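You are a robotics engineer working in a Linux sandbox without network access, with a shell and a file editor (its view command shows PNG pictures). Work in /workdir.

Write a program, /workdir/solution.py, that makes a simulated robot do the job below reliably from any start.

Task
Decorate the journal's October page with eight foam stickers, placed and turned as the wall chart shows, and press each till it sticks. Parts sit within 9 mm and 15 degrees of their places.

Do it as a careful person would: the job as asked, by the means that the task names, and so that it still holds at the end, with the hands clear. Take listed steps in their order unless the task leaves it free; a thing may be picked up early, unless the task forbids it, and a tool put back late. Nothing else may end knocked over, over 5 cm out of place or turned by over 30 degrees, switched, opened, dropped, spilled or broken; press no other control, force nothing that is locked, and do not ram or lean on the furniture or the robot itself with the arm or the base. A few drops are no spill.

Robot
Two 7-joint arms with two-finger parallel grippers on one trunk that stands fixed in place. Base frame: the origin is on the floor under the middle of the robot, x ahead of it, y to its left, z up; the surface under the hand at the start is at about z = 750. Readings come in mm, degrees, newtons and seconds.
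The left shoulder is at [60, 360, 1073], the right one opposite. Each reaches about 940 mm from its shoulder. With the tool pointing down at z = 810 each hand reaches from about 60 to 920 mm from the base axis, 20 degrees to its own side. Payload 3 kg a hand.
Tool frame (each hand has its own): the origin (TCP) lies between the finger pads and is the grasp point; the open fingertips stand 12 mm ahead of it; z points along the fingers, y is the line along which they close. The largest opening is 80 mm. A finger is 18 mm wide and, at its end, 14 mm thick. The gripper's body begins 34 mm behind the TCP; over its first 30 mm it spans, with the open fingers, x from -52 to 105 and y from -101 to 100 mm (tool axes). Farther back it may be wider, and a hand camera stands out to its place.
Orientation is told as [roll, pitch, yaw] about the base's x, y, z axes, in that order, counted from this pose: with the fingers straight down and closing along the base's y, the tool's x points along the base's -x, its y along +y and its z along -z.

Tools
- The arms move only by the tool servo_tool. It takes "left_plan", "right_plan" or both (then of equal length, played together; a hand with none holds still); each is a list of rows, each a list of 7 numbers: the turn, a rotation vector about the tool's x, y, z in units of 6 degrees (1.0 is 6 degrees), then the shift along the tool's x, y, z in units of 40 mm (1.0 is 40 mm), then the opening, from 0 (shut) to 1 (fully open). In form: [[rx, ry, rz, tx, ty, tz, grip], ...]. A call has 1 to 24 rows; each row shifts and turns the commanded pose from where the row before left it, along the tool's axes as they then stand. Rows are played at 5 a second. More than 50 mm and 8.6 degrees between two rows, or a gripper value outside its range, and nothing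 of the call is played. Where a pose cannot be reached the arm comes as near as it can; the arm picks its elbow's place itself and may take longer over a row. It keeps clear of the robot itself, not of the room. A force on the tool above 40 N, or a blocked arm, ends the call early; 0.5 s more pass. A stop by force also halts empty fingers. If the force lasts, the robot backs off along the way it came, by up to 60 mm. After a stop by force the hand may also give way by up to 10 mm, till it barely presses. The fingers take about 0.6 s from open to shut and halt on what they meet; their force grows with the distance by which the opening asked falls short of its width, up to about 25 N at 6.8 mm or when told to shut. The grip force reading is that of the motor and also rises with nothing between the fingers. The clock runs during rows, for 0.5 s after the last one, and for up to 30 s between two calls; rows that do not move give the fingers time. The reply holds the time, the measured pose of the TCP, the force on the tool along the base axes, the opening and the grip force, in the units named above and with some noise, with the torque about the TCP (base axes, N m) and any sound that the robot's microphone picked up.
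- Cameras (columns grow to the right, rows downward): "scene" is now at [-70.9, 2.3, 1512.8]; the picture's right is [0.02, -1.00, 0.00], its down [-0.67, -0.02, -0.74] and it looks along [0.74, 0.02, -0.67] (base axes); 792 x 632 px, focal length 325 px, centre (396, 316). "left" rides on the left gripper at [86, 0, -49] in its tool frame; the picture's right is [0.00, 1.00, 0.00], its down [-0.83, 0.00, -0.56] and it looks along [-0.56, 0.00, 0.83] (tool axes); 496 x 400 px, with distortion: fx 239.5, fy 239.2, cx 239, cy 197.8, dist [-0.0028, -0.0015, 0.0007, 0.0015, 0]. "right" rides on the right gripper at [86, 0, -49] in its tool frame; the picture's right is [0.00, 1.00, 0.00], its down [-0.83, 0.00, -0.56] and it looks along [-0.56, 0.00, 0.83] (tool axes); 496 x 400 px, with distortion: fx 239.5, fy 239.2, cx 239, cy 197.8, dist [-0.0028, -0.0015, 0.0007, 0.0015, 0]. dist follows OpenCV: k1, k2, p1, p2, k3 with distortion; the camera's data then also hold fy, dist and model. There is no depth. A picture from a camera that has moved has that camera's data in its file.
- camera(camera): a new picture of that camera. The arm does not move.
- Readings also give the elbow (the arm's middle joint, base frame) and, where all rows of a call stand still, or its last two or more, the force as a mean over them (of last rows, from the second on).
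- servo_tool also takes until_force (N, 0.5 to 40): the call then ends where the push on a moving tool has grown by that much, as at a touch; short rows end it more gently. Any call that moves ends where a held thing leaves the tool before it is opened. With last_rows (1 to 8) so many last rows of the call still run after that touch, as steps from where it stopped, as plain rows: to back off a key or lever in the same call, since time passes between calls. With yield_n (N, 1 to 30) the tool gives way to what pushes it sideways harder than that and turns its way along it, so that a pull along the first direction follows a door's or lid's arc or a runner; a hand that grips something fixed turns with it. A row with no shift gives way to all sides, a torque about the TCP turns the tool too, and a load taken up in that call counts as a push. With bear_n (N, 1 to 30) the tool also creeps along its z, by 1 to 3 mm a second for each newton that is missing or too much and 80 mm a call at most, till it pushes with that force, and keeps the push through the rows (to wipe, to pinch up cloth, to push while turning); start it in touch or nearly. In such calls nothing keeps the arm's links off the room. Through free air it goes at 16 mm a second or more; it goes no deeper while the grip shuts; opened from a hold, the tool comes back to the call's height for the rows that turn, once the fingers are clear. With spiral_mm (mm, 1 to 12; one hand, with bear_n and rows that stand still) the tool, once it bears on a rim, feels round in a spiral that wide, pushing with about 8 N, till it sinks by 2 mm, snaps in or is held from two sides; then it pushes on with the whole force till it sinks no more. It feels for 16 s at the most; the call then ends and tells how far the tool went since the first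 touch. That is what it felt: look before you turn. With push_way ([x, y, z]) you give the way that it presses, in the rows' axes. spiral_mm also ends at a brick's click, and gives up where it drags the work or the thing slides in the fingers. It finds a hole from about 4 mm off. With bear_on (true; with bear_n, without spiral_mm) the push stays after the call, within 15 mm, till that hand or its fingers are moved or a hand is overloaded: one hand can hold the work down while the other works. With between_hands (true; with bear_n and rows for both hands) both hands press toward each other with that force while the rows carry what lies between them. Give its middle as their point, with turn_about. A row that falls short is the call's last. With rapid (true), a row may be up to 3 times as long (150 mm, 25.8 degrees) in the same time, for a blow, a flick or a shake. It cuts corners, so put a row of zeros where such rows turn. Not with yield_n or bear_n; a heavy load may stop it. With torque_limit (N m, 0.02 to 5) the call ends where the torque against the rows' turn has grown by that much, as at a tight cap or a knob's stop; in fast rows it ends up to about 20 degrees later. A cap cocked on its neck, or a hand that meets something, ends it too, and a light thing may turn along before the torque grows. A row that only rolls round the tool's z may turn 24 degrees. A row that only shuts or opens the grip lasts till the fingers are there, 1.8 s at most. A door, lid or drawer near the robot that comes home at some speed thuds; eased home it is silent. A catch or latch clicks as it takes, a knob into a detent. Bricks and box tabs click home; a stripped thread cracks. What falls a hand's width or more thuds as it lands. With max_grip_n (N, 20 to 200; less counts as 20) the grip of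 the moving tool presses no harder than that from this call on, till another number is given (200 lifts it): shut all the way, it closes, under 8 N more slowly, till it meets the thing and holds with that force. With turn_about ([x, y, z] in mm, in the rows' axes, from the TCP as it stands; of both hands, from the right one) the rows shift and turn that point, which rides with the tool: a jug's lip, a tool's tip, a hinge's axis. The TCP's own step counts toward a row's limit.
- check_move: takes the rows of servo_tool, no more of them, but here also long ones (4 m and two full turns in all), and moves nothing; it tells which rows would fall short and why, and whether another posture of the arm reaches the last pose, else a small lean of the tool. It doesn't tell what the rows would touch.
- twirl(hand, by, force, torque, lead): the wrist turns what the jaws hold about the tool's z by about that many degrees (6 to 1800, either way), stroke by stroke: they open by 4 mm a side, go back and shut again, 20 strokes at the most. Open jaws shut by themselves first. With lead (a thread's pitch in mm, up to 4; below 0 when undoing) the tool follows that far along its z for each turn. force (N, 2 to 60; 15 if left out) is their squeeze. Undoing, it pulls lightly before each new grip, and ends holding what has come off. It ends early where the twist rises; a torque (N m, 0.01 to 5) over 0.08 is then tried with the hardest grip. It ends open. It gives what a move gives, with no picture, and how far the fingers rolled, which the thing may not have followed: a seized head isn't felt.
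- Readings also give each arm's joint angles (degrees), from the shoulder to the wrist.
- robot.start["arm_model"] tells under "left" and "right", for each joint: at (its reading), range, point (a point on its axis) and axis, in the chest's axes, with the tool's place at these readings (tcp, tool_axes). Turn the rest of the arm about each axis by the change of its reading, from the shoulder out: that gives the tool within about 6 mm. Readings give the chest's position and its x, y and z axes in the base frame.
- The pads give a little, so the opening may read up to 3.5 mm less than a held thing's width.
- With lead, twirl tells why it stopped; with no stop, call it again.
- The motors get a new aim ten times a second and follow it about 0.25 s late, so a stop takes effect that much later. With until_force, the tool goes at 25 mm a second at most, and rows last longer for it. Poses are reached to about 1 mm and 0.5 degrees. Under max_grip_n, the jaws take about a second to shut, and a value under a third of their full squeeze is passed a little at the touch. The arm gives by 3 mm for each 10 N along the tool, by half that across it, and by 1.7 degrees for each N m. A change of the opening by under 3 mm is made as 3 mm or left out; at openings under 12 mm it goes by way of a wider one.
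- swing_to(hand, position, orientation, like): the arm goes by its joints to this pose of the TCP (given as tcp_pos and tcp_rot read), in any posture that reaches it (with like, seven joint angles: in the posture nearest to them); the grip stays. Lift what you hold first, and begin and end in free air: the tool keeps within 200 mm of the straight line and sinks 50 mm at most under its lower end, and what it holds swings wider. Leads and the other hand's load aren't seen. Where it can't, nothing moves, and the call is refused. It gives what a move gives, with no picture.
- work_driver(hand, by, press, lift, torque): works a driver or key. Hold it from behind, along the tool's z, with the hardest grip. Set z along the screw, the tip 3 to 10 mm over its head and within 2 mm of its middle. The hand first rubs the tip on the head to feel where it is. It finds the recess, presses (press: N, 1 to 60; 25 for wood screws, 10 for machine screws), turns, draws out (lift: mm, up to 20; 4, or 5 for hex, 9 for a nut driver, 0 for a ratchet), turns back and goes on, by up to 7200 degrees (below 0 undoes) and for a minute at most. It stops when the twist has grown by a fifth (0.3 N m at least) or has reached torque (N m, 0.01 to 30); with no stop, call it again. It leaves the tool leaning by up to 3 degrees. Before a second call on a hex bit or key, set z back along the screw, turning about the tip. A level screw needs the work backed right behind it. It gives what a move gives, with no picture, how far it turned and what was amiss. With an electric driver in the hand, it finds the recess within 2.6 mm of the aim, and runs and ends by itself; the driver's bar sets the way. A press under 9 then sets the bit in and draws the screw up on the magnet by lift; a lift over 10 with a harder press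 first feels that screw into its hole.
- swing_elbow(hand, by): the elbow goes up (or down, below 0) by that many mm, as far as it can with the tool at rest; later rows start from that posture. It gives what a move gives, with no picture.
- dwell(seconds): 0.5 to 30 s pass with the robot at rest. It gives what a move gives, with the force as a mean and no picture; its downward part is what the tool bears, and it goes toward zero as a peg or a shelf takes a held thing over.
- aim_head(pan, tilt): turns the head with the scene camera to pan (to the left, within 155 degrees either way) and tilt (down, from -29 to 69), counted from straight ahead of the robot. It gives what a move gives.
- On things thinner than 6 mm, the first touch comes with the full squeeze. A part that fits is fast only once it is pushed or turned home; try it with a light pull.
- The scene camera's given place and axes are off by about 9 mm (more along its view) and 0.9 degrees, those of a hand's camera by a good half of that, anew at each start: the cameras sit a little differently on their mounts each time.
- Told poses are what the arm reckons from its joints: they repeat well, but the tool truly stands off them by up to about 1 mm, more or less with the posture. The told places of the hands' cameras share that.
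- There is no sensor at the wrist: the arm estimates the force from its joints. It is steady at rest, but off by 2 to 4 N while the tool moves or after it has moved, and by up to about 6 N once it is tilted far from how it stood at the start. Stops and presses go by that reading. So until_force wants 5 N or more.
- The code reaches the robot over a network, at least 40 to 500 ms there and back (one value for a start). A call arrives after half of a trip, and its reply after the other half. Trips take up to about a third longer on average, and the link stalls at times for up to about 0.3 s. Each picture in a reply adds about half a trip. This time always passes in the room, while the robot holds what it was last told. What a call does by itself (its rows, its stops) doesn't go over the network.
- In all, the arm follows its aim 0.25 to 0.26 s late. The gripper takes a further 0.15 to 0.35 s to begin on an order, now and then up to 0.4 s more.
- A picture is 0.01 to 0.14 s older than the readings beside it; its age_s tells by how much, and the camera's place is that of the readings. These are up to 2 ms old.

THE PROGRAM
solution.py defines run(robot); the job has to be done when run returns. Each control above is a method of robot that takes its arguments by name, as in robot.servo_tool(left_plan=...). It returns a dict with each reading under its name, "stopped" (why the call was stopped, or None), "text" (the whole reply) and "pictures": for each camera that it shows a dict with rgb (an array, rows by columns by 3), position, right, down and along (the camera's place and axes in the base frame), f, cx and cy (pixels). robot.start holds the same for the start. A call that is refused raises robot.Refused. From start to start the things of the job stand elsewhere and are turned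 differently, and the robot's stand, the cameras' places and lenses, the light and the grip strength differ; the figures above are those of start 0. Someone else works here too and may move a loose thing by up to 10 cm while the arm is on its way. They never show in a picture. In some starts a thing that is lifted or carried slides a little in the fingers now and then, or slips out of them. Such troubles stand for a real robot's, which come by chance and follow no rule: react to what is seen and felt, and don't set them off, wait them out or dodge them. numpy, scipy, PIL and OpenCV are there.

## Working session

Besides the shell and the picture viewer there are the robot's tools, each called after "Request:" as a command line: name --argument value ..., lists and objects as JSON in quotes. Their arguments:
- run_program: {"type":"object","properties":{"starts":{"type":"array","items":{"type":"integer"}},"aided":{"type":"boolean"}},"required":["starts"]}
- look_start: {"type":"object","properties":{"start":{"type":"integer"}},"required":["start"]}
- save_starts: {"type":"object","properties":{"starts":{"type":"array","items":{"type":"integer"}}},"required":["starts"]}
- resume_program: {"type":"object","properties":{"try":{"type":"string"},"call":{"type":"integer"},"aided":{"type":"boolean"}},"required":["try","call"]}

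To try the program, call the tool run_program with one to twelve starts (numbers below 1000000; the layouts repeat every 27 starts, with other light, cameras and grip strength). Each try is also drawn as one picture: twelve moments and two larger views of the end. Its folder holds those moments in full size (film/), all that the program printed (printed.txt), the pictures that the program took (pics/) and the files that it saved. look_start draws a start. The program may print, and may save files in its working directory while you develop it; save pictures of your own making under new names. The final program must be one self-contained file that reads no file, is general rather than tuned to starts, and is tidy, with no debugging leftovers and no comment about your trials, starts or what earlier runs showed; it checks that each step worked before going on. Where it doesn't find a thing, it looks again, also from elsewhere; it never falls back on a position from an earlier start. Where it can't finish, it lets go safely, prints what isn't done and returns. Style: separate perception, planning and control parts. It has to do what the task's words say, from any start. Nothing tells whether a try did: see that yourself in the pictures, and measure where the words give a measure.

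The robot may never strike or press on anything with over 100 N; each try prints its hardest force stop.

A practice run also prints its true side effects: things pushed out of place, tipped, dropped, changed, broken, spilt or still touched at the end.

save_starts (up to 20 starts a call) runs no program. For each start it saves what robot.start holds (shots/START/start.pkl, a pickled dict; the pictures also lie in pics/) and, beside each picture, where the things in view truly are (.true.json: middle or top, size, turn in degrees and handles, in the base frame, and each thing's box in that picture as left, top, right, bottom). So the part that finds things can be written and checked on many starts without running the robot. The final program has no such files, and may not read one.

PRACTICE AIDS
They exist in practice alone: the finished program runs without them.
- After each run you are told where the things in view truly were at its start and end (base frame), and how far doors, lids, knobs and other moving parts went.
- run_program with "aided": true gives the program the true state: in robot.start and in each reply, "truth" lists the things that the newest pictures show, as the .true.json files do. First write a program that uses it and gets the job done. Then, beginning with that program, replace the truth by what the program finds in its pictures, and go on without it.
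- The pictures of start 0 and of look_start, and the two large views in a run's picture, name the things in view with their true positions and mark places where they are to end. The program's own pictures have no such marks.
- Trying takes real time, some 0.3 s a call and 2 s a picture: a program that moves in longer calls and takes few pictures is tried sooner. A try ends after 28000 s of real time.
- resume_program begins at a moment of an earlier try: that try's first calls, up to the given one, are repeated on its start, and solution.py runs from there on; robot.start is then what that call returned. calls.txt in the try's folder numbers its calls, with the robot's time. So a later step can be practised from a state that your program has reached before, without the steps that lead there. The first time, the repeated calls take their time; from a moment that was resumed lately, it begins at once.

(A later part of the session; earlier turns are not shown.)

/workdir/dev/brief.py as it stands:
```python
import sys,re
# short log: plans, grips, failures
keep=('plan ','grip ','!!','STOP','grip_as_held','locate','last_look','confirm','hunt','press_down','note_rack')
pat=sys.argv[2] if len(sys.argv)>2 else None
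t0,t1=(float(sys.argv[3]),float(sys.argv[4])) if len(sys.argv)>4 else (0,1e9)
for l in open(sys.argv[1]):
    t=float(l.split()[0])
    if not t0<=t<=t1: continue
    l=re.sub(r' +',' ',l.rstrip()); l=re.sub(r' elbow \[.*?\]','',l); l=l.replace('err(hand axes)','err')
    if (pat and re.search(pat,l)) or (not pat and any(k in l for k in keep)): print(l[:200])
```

View /workdir/runs/046_start2021/film.png

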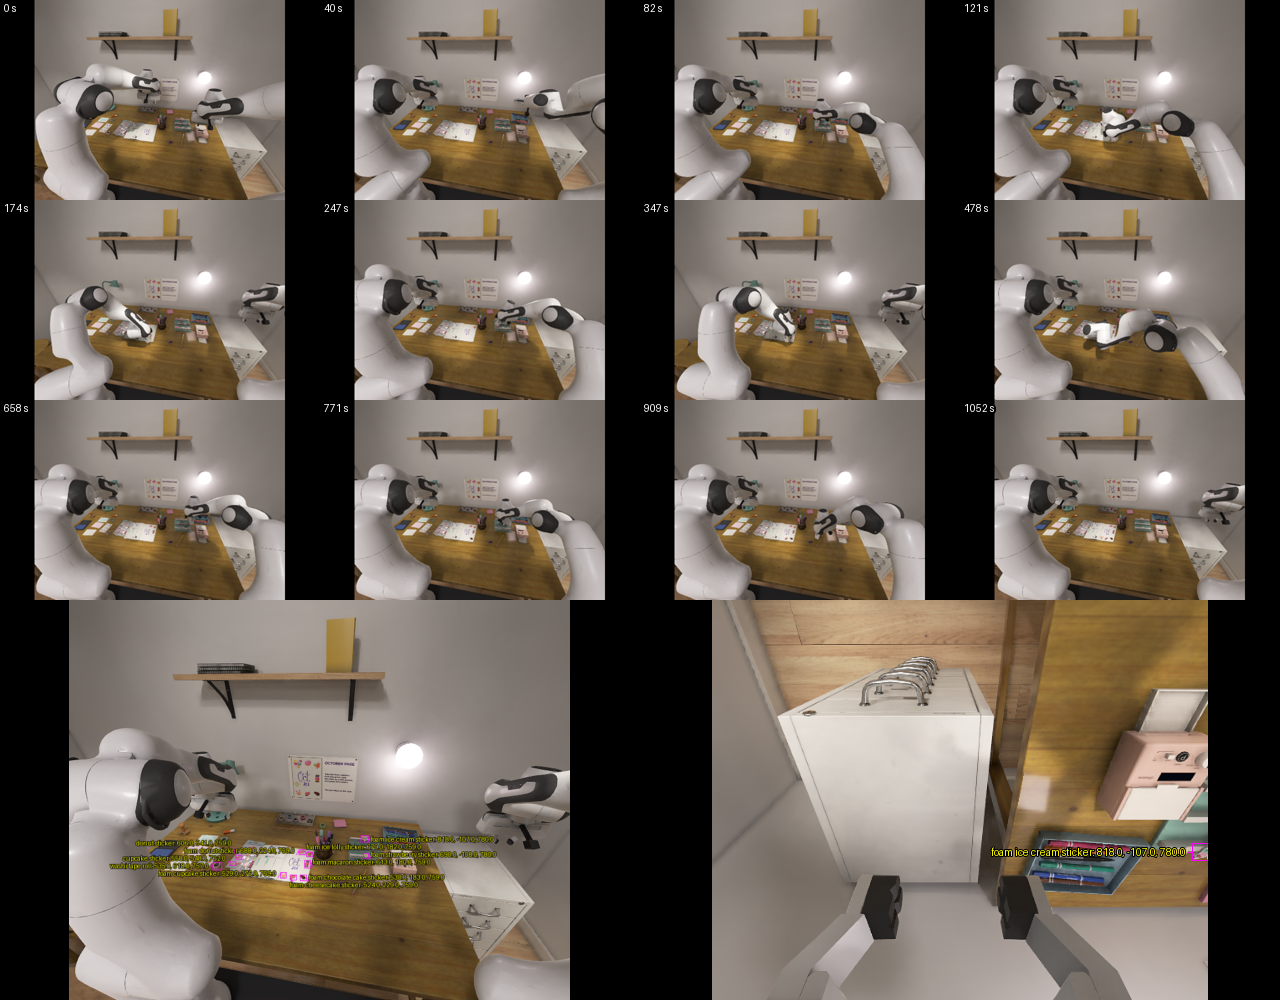

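```bash
cd /workdir && python3 dev/brief.py runs/046_start2021/log.txt 'plan |!!|STOP|hand_over|note_|hunt' | cut -c1-190 | head -90
```

```text
 56.0 c40 note_page View -> True None (604.5 227.0 757.0 -0.4) []
 68.5 c44 note_rack View (743.7 -100.0 778.0 0.6) -> None (743.4 -99.9 778.0 0.6) rails [-54.4 5.3 73.5]
 68.5 c44 plan [7.99 [[-0.18 right <x0.3 y-1.9 yaw60 t0 d5.0 o35.4 w32.4 c-0.3>] (548.3 199.4 761.0 -0.4)]]
 96.4 c56 !! transfer Failure dropped on purpose
 106.4 c61 note_page View -> True right (604.0 230.3 757.0 -0.2) [([605.0, 230.0, 753.0], -90.0)]
 106.4 c61 hunt ice lolly
 114.2 c70 note_litter [View View] [503.7 190.7] 80.00 -> None 38
 114.2 c70 plan [7.20 [[0.30 right <x-1.5 y0.9 yaw120 t0 d0.0 o27.8 w27.8 c0.3>] (547.9 202.5 761.0 -0.2)]]
 135.2 c82 note_page View -> True right (604.6 230.1 757.0 -0.3) [([605.0, 230.0, 753.0], -90.0)]
 155.6 c93 note_page View -> True right (604.2 230.6 757.0 -0.2) [([605.0, 230.0, 753.0], -90.0)]
 155.6 c93 plan [6.22 [[6.22 left <x-2.0 y1.3 yaw294 t-25 d0.0 o28.7 w28.1 c4.6>] None]]
 184.4 c106 note_page View -> True left (605.9 228.5 757.0 -0.1) [([605.0, 230.0, 753.0], -90.0)]
 203.3 c116 note_page View -> True left (604.5 229.2 757.0 -0.3) []
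 211.0 c119 note_rack View (743.4 -99.9 778.0 0.6) -> None (745.8 -100.6 778.0 0.6) rails [-54.4 5.3 73.5]
 211.0 c119 plan [4.05 [[2.18 right <x0.1 y-0.5 yaw72 t-20 d5.0 o46.1 w43.1 c1.2>] (540.3 193.5 761.0 -0.3)]]
 244.9 c133 !! transfer Failure dropped on purpose
 253.5 c138 note_rack View (745.8 -100.6 778.0 0.6) -> None (743.6 -99.7 778.0 0.8) rails [-54.4 5.3 73.5]
 253.5 c138 hunt macaron
 268.1 c147 note_litter [View View] [731.8 -49.5] 80.00 -> None 38
 268.1 c147 plan [4.71 [[2.43 right <x-1.1 y0.1 yaw0 t14 d0.0 o27.3 w23.6 c0.7>] (540.3 193.5 761.0 -0.3)]]
 304.1 c161 note_page View -> True right (603.0 230.3 757.0 -0.3) [([605.0, 230.0, 753.0], -90.0)]
 328.8 c173 note_page View -> True right (604.3 230.5 757.0 -0.2) [([605.0, 230.0, 753.0], -90.0)]
 328.8 c173 plan [1.33 [[1.33 left <x1.4 y1.5 yaw270 t-8 d0.0 o43.6 w43.6 c0.6>] None]]
 357.5 c186 note_page View -> True left (605.7 229.0 757.0 -0.2) [([605.0, 230.0, 753.0], -90.0)]
 376.8 c198 note_page View -> True left (604.6 229.8 757.0 -0.2) []
 381.3 c200 note_rack View (743.6 -99.7 778.0 0.8) -> None (744.5 -101.1 778.0 0.7) rails [-54.4 5.3 73.5]
 381.3 c200 plan [3.90 [[3.90 left <x-0.4 y-0.2 yaw300 t0 d0.0 o29.1 w29.0 c0.8>] None]]
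 396.8 c206 STOP stopped in row 5 (left hand): the held thing left the tool; the comman left pose [689.3 -53.6 791.5 -58.9 -0.1] F [0.3 0.2 0.6] open 24.7 asked 24.5 sq 1.7
 407.2 c213 !! transfer Failure dropped on purpose
 417.9 c218 note_rack View (744.5 -101.1 778.0 0.7) -> None (745.7 -101.3 778.0 0.6) rails [-54.4 5.3 73.5]
 417.9 c218 hunt donut
 432.4 c227 note_litter [View View] [ 636. -134.7] 80.00 -> None 379
 432.4 c227 plan [18.19 [[16.15 right <x-1.7 y-0.4 yaw0 t40 d0.0 o32.8 w31.1 c11.3>] (540.5 210.0 761.0 134.8)]]
 478.8 c245 note_page View -> True right (604.0 230.0 757.0 -0.2) [([605.0, 230.0, 753.0], -90.0)]
 497.5 c256 note_page View -> True right (604.3 230.2 757.0 -0.2) [([605.0, 230.0, 753.0], -90.0)]
 497.5 c256 plan [0.44 [[0.44 right <x-0.5 y0.2 yaw66 t0 d0.0 o28.8 w28.8 c0.3>] None]]
 514.5 c265 hand_over right donut <x-0.5 y0.2 yaw66 t0 d0.0 o28.8 w28.8 c0.3>
 538.3 c273 plan [4.17 [[0.91 left <x1.5 y0.2 yaw198 t0 d5.0 o35.9 w32.9 c-0.1>] (540.2 210.4 761.0 -0.2)]]
 576.0 c287 note_page View -> True left (605.6 229.1 757.0 -0.3) [([605.0, 230.0, 753.0], -90.0)]
 593.7 c298 note_page View -> True left (606.3 229.9 757.0 -0.2) [([605.0, 229.0, 753.0], -90.0)]
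 593.7 c298 plan [0.87 [[0.87 left <x-0.5 y-0.2 yaw294 t0 d0.0 o28.8 w28.8 c0.9>] None]]
 615.1 c309 note_page View -> True left (606.0 229.1 757.0 -0.0) [([605.0, 230.0, 753.0], -90.0)]
 634.2 c320 note_page View -> True left (605.2 229.2 757.0 -0.1) []
 641.2 c323 note_rack View (745.7 -101.3 778.0 0.6) -> None (745.7 -100.3 778.0 0.7) rails [-54.4 5.3 73.5]
 641.2 c323 plan [1.69 [[1.69 right <x-1.7 y-4.2 yaw72 t0 d5.0 o27.8 w24.8 c-0.3>] None]]
 677.0 c338 !! transfer Failure dropped on purpose
 685.1 c343 note_rack View (745.7 -100.3 778.0 0.7) -> None (743.6 -100.8 778.0 0.8) rails [-54.4 5.3 73.5]
 685.1 c343 hunt chocolate cake
 696.0 c352 note_litter [View View] [ 692.7 -133.9] 80.00 -> None 279
 696.0 c352 plan [4.12 [[4.12 right <x-1.4 y-2.8 yaw78 t0 d0.0 o24.6 w24.6 c1.0>] None]]
 722.5 c364 note_page View -> True right (604.6 228.9 757.0 -0.1) [([606.0, 230.0, 753.0], -90.0)]
 743.5 c375 note_page View -> True right (604.9 229.9 757.0 -0.1) [([606.0, 230.0, 753.0], -90.0)]
 743.5 c375 hunt chocolate cake
 751.0 c384 note_litter [View View] [529.1 181.7] 80.00 -> None 259
 755.7 c386 note_rack View (743.6 -100.8 778.0 0.8) -> None (744.0 -100.4 778.0 0.9) rails [-54.4 5.3 73.5]
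 755.7 c386 plan [3.41 [[3.41 right <x-2.3 y4.0 yaw132 t0 d0.0 o21.2 w21.2 c0.4>] None]]
 782.0 c398 !! transfer Failure dropped on purpose
 791.1 c403 note_page View -> True right (605.0 230.0 757.0 -0.0) [([606.0, 230.0, 753.0], -90.0)]
 791.1 c403 hunt cheesecake
 798.7 c412 note_litter [View View] [535.7 143.3] 80.00 -> None 245
 798.7 c412 plan [21.63 [[21.63 right <x-0.7 y-2.9 yaw72 t0 d0.0 o31.8 w31.7 c17.2>] None]]
 826.0 c424 note_page View -> True right (604.4 228.8 757.0 -0.2) [([606.0, 230.0, 753.0], -90.0)]
 847.0 c435 note_page View -> True right (605.1 230.2 757.0 -0.1) [([605.0, 230.0, 753.0], -90.0)]
 851.2 c437 note_rack View (744.0 -100.4 778.0 0.9) -> None (743.8 -100.6 778.0 0.9) rails [-54.4 5.3 73.5]
 851.2 c437 plan [0.76 [[-1.02 right <x0.6 y0.3 yaw114 t0 d5.0 o34.1 w31.1 c-1.0>] (565.0 186.3 761.0 59.9)]]
 866.6 c443 STOP stopped in row 6 (right hand): the held thing left the tool; the comma right pose [ 689.8 -163.4 783.8 94.5 0. ] F [0.7 0.7 0.9] open 23.3 asked 25.1 sq 16.9
 877.4 c450 !! transfer Failure dropped on purpose
 885.4 c455 note_rack View (743.8 -100.6 778.0 0.9) -> None (743.8 -100.6 778.0 0.9) rails [-54.4 5.3 73.5]
 885.4 c455 hunt cupcake
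 894.1 c464 note_litter [View View] [617.1 -70.4] 80.00 -> None 412
 894.1 c464 plan [4.87 [[4.87 right <x0.3 y-6.1 yaw84 t0 d0.0 o31.7 w31.5 c1.7>] None]]
 917.9 c474 hand_over right cupcake <x0.3 y-6.1 yaw84 t0 d0.0 o31.7 w31.5 c1.7>
 939.1 c482 plan [4.77 [[0.44 left <x4.4 y0.9 yaw192 t0 d5.0 o28.5 w25.4 c-0.7>] (669.1 274.1 761.0 -135.1)]]
 950.9 c486 STOP stopped in row 7 (left hand): the held thing left the tool; the comman left pose [ 465.9 -4.2 1125.2 -129.6 -0.3] F [ 0.8 0.1 -1.4] open 20.9 asked 19.4 sq 4.2
 981.0 c497 note_page View -> True left (605.7 229.0 757.0 -0.2) [([605.0, 230.0, 753.0], -90.0)]
 999.3 c508 note_page View -> True left (606.9 227.6 757.0 -0.1) [([606.0, 229.0, 753.0], -90.0)]
 999.3 c508 plan [1.75 [[1.75 left <x2.2 y-0.7 yaw72 t0 d0.0 o34.1 w34.0 c1.6>] None]]
1027.3 c521 note_page View -> True left (606.1 228.8 757.0 -0.2) [([606.0, 229.0, 753.0], -90.0)]
1046.7 c533 note_page View -> True left (607.1 227.6 757.0 -0.1) [([606.0, 229.0, 753.0], -90.0)]
```

```bash
cd /workdir && cat dev/pics_between.py; cat dev/mont.py; ls runs/046_start2021/pics | head -20; ls runs/046_start2021/pics | wc -l; ls runs/046_start2021/film; grep -l -i pencil runs/046_start2021/pics/*.json | head
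```

```text
import sys,glob,os
d=sys.argv[1]; t0,t1=map(float,sys.argv[2:4])
L=[l.split() for l in open(d+'/calls.txt') if l.split()[-1]=='camera']
pics=sorted((f for f in glob.glob(d+'/pics/*.png') if '/000_' not in f),key=lambda f:int(os.path.basename(f).split('_')[0]))
for l,f in zip(L,pics):
    t=float([x for x in l[1:] if x.replace('.','').isdigit()][0])
    if t0<=t<=t1: print(f, *( [t] if len(sys.argv)>4 else []))
import sys, pickle, cv2, numpy as np
def load(p):
    if p.endswith('.pkl'): return cv2.cvtColor(pickle.load(open(p,'rb'))['rgb'], cv2.COLOR_RGB2BGR)
    return cv2.imread(p)
out, cols, sc = sys.argv[1], int(sys.argv[2]), float(sys.argv[3])
ims=[]
for p in sys.argv[4:]:
    im=load(p)
    if im.shape[:2]==(400,496): im=im[::-1,::-1]
    im=cv2.resize(im,None,fx=sc,fy=sc,interpolation=cv2.INTER_CUBIC if sc>=1 else cv2.INTER_AREA)
    cv2.putText(im,p.split('/')[-1],(4,14),0,0.45,(0,255,255),1)
    ims.append(im)
H=max(i.shape[0] for i in ims); W=max(i.shape[1] for i in ims)
rows=(len(ims)+cols-1)//cols
g=np.zeros((rows*H,cols*W,3),np.uint8)
for k,i in enumerate(ims): g[k//cols*H:k//cols*H+i.shape[0],k%cols*W:k%cols*W+i.shape[1]]=i
cv2.imwrite(out,g)
000_left.json
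000_left.png
000_right.json
000_right.png
000_scene.json
000_scene.png
008_left.json
008_left.png
010_left.json
010_left.png
012_left.json
012_left.png
015_left.json
015_left.png
016_left.json
016_left.png
017_left.json
017_left.png
018_left.json
018_left.png
264
00_0s.png
01_40s.png
02_82s.png
03_121s.png
04_174s.png
05_247s.png
06_347s.png
07_478s.png
08_658s.png
09_771s.png
10_909s.png
11_1052s.png
```

```bash
cd /workdir && cat parts/p0_head.py parts/p5_desk.py
```

```text
"""Decorate the journal's October page with foam stickers, as the wall chart shows.

The chart is read with a hand camera: it gives the look, outline and place of every sticker
and the lettering by which the page is recognised. Each sticker is then found, gripped by its
edges, laid on the page and measured there. When all lie right, each is pressed with a felt force.

Lengths are in mm, angles in degrees, forces in N; places are in the base frame unless said
otherwise. The parts of this file: geometry, perception, planning, control, and the job.
"""

from collections import Counter, defaultdict
from contextlib import suppress
from dataclasses import dataclass
from functools import cached_property, lru_cache
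from itertools import chain, product
from typing import NamedTuple

import cv2
import numpy as np
from scipy import ndimage
from scipy.optimize import least_squares
from scipy.spatial import cKDTree
from scipy.spatial.transform import Rotation

HANDS = ("left", "right")
STICKER_COUNT = 8

# The things of the job.
TABLE_Z = 750.0
PAGE_SIZE = np.array([210.0, 140.0])   # from bottom to top, and across
PAGE_Z = TABLE_Z + 7.0                 # face of the page
RAIL_Z = TABLE_Z + 28.0                # top of the rack's rails
RAIL_WIDTH = 12.0
RACK_FLOOR_Z = TABLE_Z + 10.0
RACK_HALF_SIZE = 86.0
THICKNESS = 4.0                        # of a sticker
BORDER = 1.5                           # white rim of a sticker around what is seen of its print

# The gripper, in tool axes.
FULL_OPENING = 80.0
TIP_REACH = 12.0                       # fingertips ahead of the TCP
FINGER_HALF_WIDTH = 9.0
FINGER_THICKNESS = 14.0
CAMERA_AT = np.array([86.0, 0.0, -49.2])
CAMERA_SLANT = 34.2                    # between the camera's view and the fingers


class Failure(Exception):
    """A step could not be done; the text says why."""


class OutOfReach(Failure):
    """An arm could not get to a pose, though it met nothing."""


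class Impasse(Failure):
    """There is no use in trying the step again before something else has changed."""


# ---------------------------------------------------------------------------------------------
# Perception: the desk
# ---------------------------------------------------------------------------------------------

def stereo_points(views):
    """Points of the scene that the first view and its close neighbours agree upon."""
    def detail(view):
        surroundings = cv2.GaussianBlur(view.colour, (0, 0), 4.0)
        return view.colour - surroundings * np.float32([0.5, 0.5, 0.8])

    main, others = views[0], views[1:]
    size = main.rgb.shape[1::-1]
    reference, layers = detail(main), [np.dstack([detail(view), view.free]) for view in others]
    anchors = np.float32(size) * np.float32([[0.2, 0.2], [0.8, 0.2], [0.8, 0.7], [0.2, 0.7]])
    levels = main.eye[2] - 1 / np.linspace(1 / (main.eye[2] - TABLE_Z + 30), 1 / 150.0, 80)
    costs = []
    for z in levels:
        on_level, misfits = at_height(main.on_level(anchors, z), z), []
        for view, layer in zip(others, layers):
            warp = cv2.getPerspectiveTransform(np.float32(view.pixels(on_level)), anchors)
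            warped = cv2.warpPerspective(layer, warp, size)
            misfit = np.minimum(np.abs(warped[..., :3] - reference).sum(2), 0.4)
            misfit[warped[..., 3] < 0.99] = 0.4
            misfits.append(cv2.GaussianBlur(misfit, (0, 0), 2))
        costs.append(np.sort(misfits, 0)[:3].mean(0))
    costs = np.array(costs)
    best = costs.argmin(0)
    elsewhere = np.abs(np.arange(len(levels))[:, None, None] - best) > 3
    sure = costs.min(0) < 0.75 * np.where(elsewhere, costs, np.inf).min(0)
    sure &= (main.free > 0) & (ndimage.median_filter(best, 5) == best)
    rows, columns = np.nonzero(cv2.morphologyEx(np.uint8(sure), cv2.MORPH_OPEN, disc(3)))
    heights = levels[best[rows, columns]]
    return at_height(main.on_level(np.c_[columns, rows], heights[:, None]), heights)


class Obstacles:
    """What stands on the desk, as a field of distances to it."""

    CELL = 4.0
    CORNER = np.array([280.0, -640.0, TABLE_Z])
    SHAPE = (200, 330, 66)

    def __init__(self, points):
        points = points[points[:, 2] > TABLE_Z + 23]
        for radius, least in ((10, 25), (60, 150)):    # stray points are false matches
            company = cKDTree(points).query_ball_point(points, radius, return_length=True)
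            points = points[company >= least]
        tall = points[:, 2] > TABLE_Z + 75
        levels = TABLE_Z + self.CELL * np.arange(self.SHAPE[2])
        low = cv2.morphologyEx(self.heights_of(points[~tall]), cv2.MORPH_CLOSE, disc(9))
        solid = levels <= low[..., None]
        # A bunch of thin tall things counts as one block, as some of them may not have shown.
        # They fan out from their holder, so the block narrows downward.
        tops = self.heights_of(points[tall])
        bunches, count = ndimage.label(cv2.dilate(np.uint8(tops > TABLE_Z), disc(9)))
        for bunch in ((bunches == label) & (tops > TABLE_Z) for label in range(1, count + 1)):
            hull = cv2.convexHull(np.int32(np.argwhere(bunch)[:, ::-1]))
            block = cv2.fillConvexPoly(np.zeros(bunch.shape, np.uint8), hull, 1)
            depth = ndimage.distance_transform_edt(block) * self.CELL
            under_top = tops[bunch].max() - levels
            narrowing = np.minimum(2.0 + 0.13 * under_top, 0.25 * depth.max())
            solid |= (under_top >= 0) & (depth[..., None] > narrowing)
        self.highest = levels[solid.any((0, 1))].max()
        self.field = np.float32(ndimage.distance_transform_edt(~solid) - 0.5) * self.CELL

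    def heights_of(self, points):
        cells = np.round((points - self.CORNER) / self.CELL).astype(int)[:, :2]
        inside = np.all((cells >= 0) & (cells < self.SHAPE[:2]), 1)
        heights = np.full(self.SHAPE[:2], TABLE_Z, np.float32)
        np.maximum.at(heights, tuple(cells[inside].T), points[inside, 2])
        return heights

    def gap(self, points):
        cells = np.moveaxis((points - self.CORNER) / self.CELL, -1, 0)
        return ndimage.map_coordinates(self.field, cells, order=1, mode="nearest")


def green_patches(view):
    """Middles of rack-sized green areas on the desk, the largest first."""
    cell = 4.0
    ahead = view.on_level([view.lens[:2, 2]], RACK_FLOOR_Z)[0]
    plane = ahead + grid(np.arange(-300, 300, cell), np.arange(-400, 400, cell))
    points = at_height(plane, RACK_FLOOR_Z)
    seen = view.sample(view.free, points) > 0.99
    redness = view.sample(view.colour, points)[..., 0]
    green = np.uint8(seen & (redness < np.median(redness[seen]) - 0.3))
    labels, count = ndimage.label(cv2.morphologyEx(green, cv2.MORPH_CLOSE, disc(11)))
    patches = sorted((plane[labels == label] for label in range(1, count + 1)), key=len)[::-1]
    return [(patch.min(0) + patch.max(0)) / 2 for patch in patches if len(patch) * cell ** 2 > 5000]


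def loose_things(views, middle, reach, known):
    """Points of the table around a middle that look bare in none of the views.

    What the known things, given as points on their tops, cover in a view is left out.
    """
    span = np.arange(-reach, reach)
    plane, z = middle + grid(span, span), TABLE_Z + THICKNESS
    points, odd = at_height(plane, z), True
    for view in views:
        covered = np.zeros(plane.shape[:2], np.uint8)
        drop = (view.eye[2] - z) / (view.eye[2] - known[:, 2:])
        behind = view.eye[:2] + drop * (known[:, :2] - view.eye[:2])
        cells = np.round(np.r_[known[:, :2], behind] - plane[0, 0]).astype(int)
        covered[tuple(cells[np.all((cells >= 0) & (cells < len(span)), 1)].T)] = 1
        covered = cv2.morphologyEx(cv2.dilate(covered, disc(9)), cv2.MORPH_CLOSE, disc(11))
        seen = (covered == 0) & (view.sample(view.free, points) > 0.99)
        if not seen.any():
            return np.zeros((0, 2))
        colour = view.sample(view.colour, points)
        colour[~seen] = np.median(colour[seen], 0)
        usual = cv2.resize(ndimage.median_filter(colour[::4, ::4], (9, 9, 1)), seen.shape)
        odd &= seen & (np.linalg.norm((colour - usual) / [0.15, 0.17, 0.12], axis=2) > 1.0)
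    odd = cv2.morphologyEx(np.uint8(odd), cv2.MORPH_CLOSE, disc(7))
    return plane[::2, ::2][cv2.morphologyEx(odd, cv2.MORPH_OPEN, disc(3))[::2, ::2] > 0]


class Rack:
    """The rails, traced from the stickers that lie balanced and evenly spaced on them."""

    def __init__(self, places):
        middles = np.array([place.xy for place in places.values()])
        steps = (middles[:, None] - middles).reshape(-1, 2)
        steps = steps[np.abs(np.linalg.norm(steps, axis=1) - 60.0) < 15.0]
        turn = bearing(heading(4 * bearing(steps)).sum(0)) / 4
        self.place = Place(*middles.mean(0), RAIL_Z, turn)
        self.homes = {sticker: place.relative_to(self.place) for sticker, place in places.items()}
        outlines = [home.outward(sticker.outline) for sticker, home in self.homes.items()]
        middles = np.array([(outline.min(0) + outline.max(0)) / 2 for outline in outlines])
        self.rails, slots = (np.unique([row[np.abs(row - one) < 20].mean() for one in row])
                             for row in middles.T)
        self.ends = slots[0] - 30.0, slots[-1] + 30.0
        self.middle = np.array([self.rails[[0, -1]].mean(), np.mean(self.ends)])
        self.other_slots = [slot for slot in grid(self.rails, slots).reshape(-1, 2)
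                            if np.linalg.norm(middles - slot, axis=1).min() > 20]

    def follow(self, places):
        """Move the rack so that these stickers, which haven't been touched, lie at their homes."""
        homes = np.array([self.homes[sticker] for sticker in places])
        seen = np.array(list(places.values()))
        rod = np.array([[[10.0, 0.0]], [[-10.0, 0.0]]])
        before, after = ((rows[:, :2] + turned(rod, rows[:, 3])).reshape(-1, 2) @ [1, 1j]
                         for rows in (homes, seen))
        turn = np.angle(np.vdot(before - before.mean(), after - after.mean()), deg=True)
        self.place = Place(*(seen[:, :2] - turned(homes[:, :2], turn)).mean(0), RAIL_Z, turn)

    def covers(self, point, margin=0.0):
        return np.all(np.abs(self.place.inward(point) - self.middle) < RACK_HALF_SIZE + margin)

    def slopes(self):
        """The planes in which a sticker would lean against a rail."""
        return [Place(*self.place.outward([rail + side * 18.0, np.mean(self.ends)]), RAIL_Z - 5.0,
                      0.0, *turned([0.0, side * 40.0], self.place.turn))
                for rail, side in product(self.rails, (-1, 1))]

    def tops(self):
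        """Points on the floor, the rails, and the spare things that may lie in the other slots."""
        span = np.linspace(-RACK_HALF_SIZE, RACK_HALF_SIZE, 44)
        floor = self.middle + grid(span, span).reshape(-1, 2)
        bars = grid(np.add.outer(self.rails, np.linspace(-0.5, 0.5, 5) * RAIL_WIDTH).ravel(),
                    np.arange(*self.ends, 3.0)).reshape(-1, 2)
        ring = 15.0 * heading(np.arange(0.0, 360.0, 10.0))
        parts = [(floor, RACK_FLOOR_Z), (bars, RAIL_Z),
                 *((slot + ring, RAIL_Z + THICKNESS) for slot in self.other_slots)]
        return np.concatenate([at_height(self.place.outward(part), z) for part, z in parts])
```

```bash
cd /workdir && python3 dev/pics_between.py runs/046_start2021 425 485 t; python3 dev/pics_between.py runs/046_start2021 885 920 t;  python3 dev/brief.py runs/046_start2021/log.txt '.' 420 480 | cut -c1-220
```

```text
runs/046_start2021/pics/263_left.png 430.5
runs/046_start2021/pics/264_left.png 430.7
runs/046_start2021/pics/266_left.png 432.5
runs/046_start2021/pics/267_left.png 432.6
runs/046_start2021/pics/274_right.png 453.8
runs/046_start2021/pics/287_right.png 478.9
runs/046_start2021/pics/289_right.png 481.7
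runs/046_start2021/pics/509_right.png 885.5
runs/046_start2021/pics/511_right.png 887.5
runs/046_start2021/pics/512_right.png 887.7
runs/046_start2021/pics/514_right.png 892.2
runs/046_start2021/pics/515_right.png 892.3
runs/046_start2021/pics/517_right.png 894.2
runs/046_start2021/pics/518_right.png 894.3
runs/046_start2021/pics/521_right.png 902.1
 432.4 c227 confirm relief (636.0 -133.8 754.0 152.3) -> [(636.0 -134.7 754.0 152.6) [View View]]
 432.4 c227 note_litter [View View] [ 636. -134.7] 80.00 -> None 379
 432.4 c227 locate donut -> (636.0 -134.7 754.0 152.6) off [360.91 152.84] TRUE back [635.0, -135.0, 752.0] yaw -117.0 tilt 180
 432.4 c227 transfer donut 25.00
 432.4 c227 plan [18.19 [[16.15 right <x-1.7 y-0.4 yaw0 t40 d0.0 o32.8 w31.1 c11.3>] (540.5 210.0 761.0 134.8)]]
 432.4 c227 pick right donut <x-1.7 y-0.4 yaw0 t40 d0.0 o32.8 w31.1 c11.3>
 453.6 c233 last_look right donut [7.00 12.00] -> (634.8 -134.4 754.0 153.5) TRUE back [635.0, -135.0, 752.0] yaw -117.0 tilt 180
 463.5 c236 feel_down [ 636.5 -134.9 765. 153.5 40. ] 28.00 4.50 -> False right pose [ 636.3 -133.8 764. 153.4 40.1] F [-1.4 0.4 4. ] open 42.0 asked 41.8 sq 0.8
 469.3 c240 squeeze_to 26.6: 28.8/5.3 28.8/5.3 28.8/4.4
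 469.3 c240 grip 31.08 4.50 -> True right pose [ 636.2 -135. 763.8 153.3 40.2] F [-0.6 1.8 4.4] open 28.8 asked 26.6 sq 4.4
 472.1 c242 lay right donut <x-1.7 y-0.4 yaw0 t40 d0.0 o32.8 w31.1 c11.3> (-64.0 -20.0 4.0 135.0)
 478.8 c245 note_page View -> True right (604.0 230.0 757.0 -0.2) [([605.0, 230.0, 753.0], -90.0)]
```

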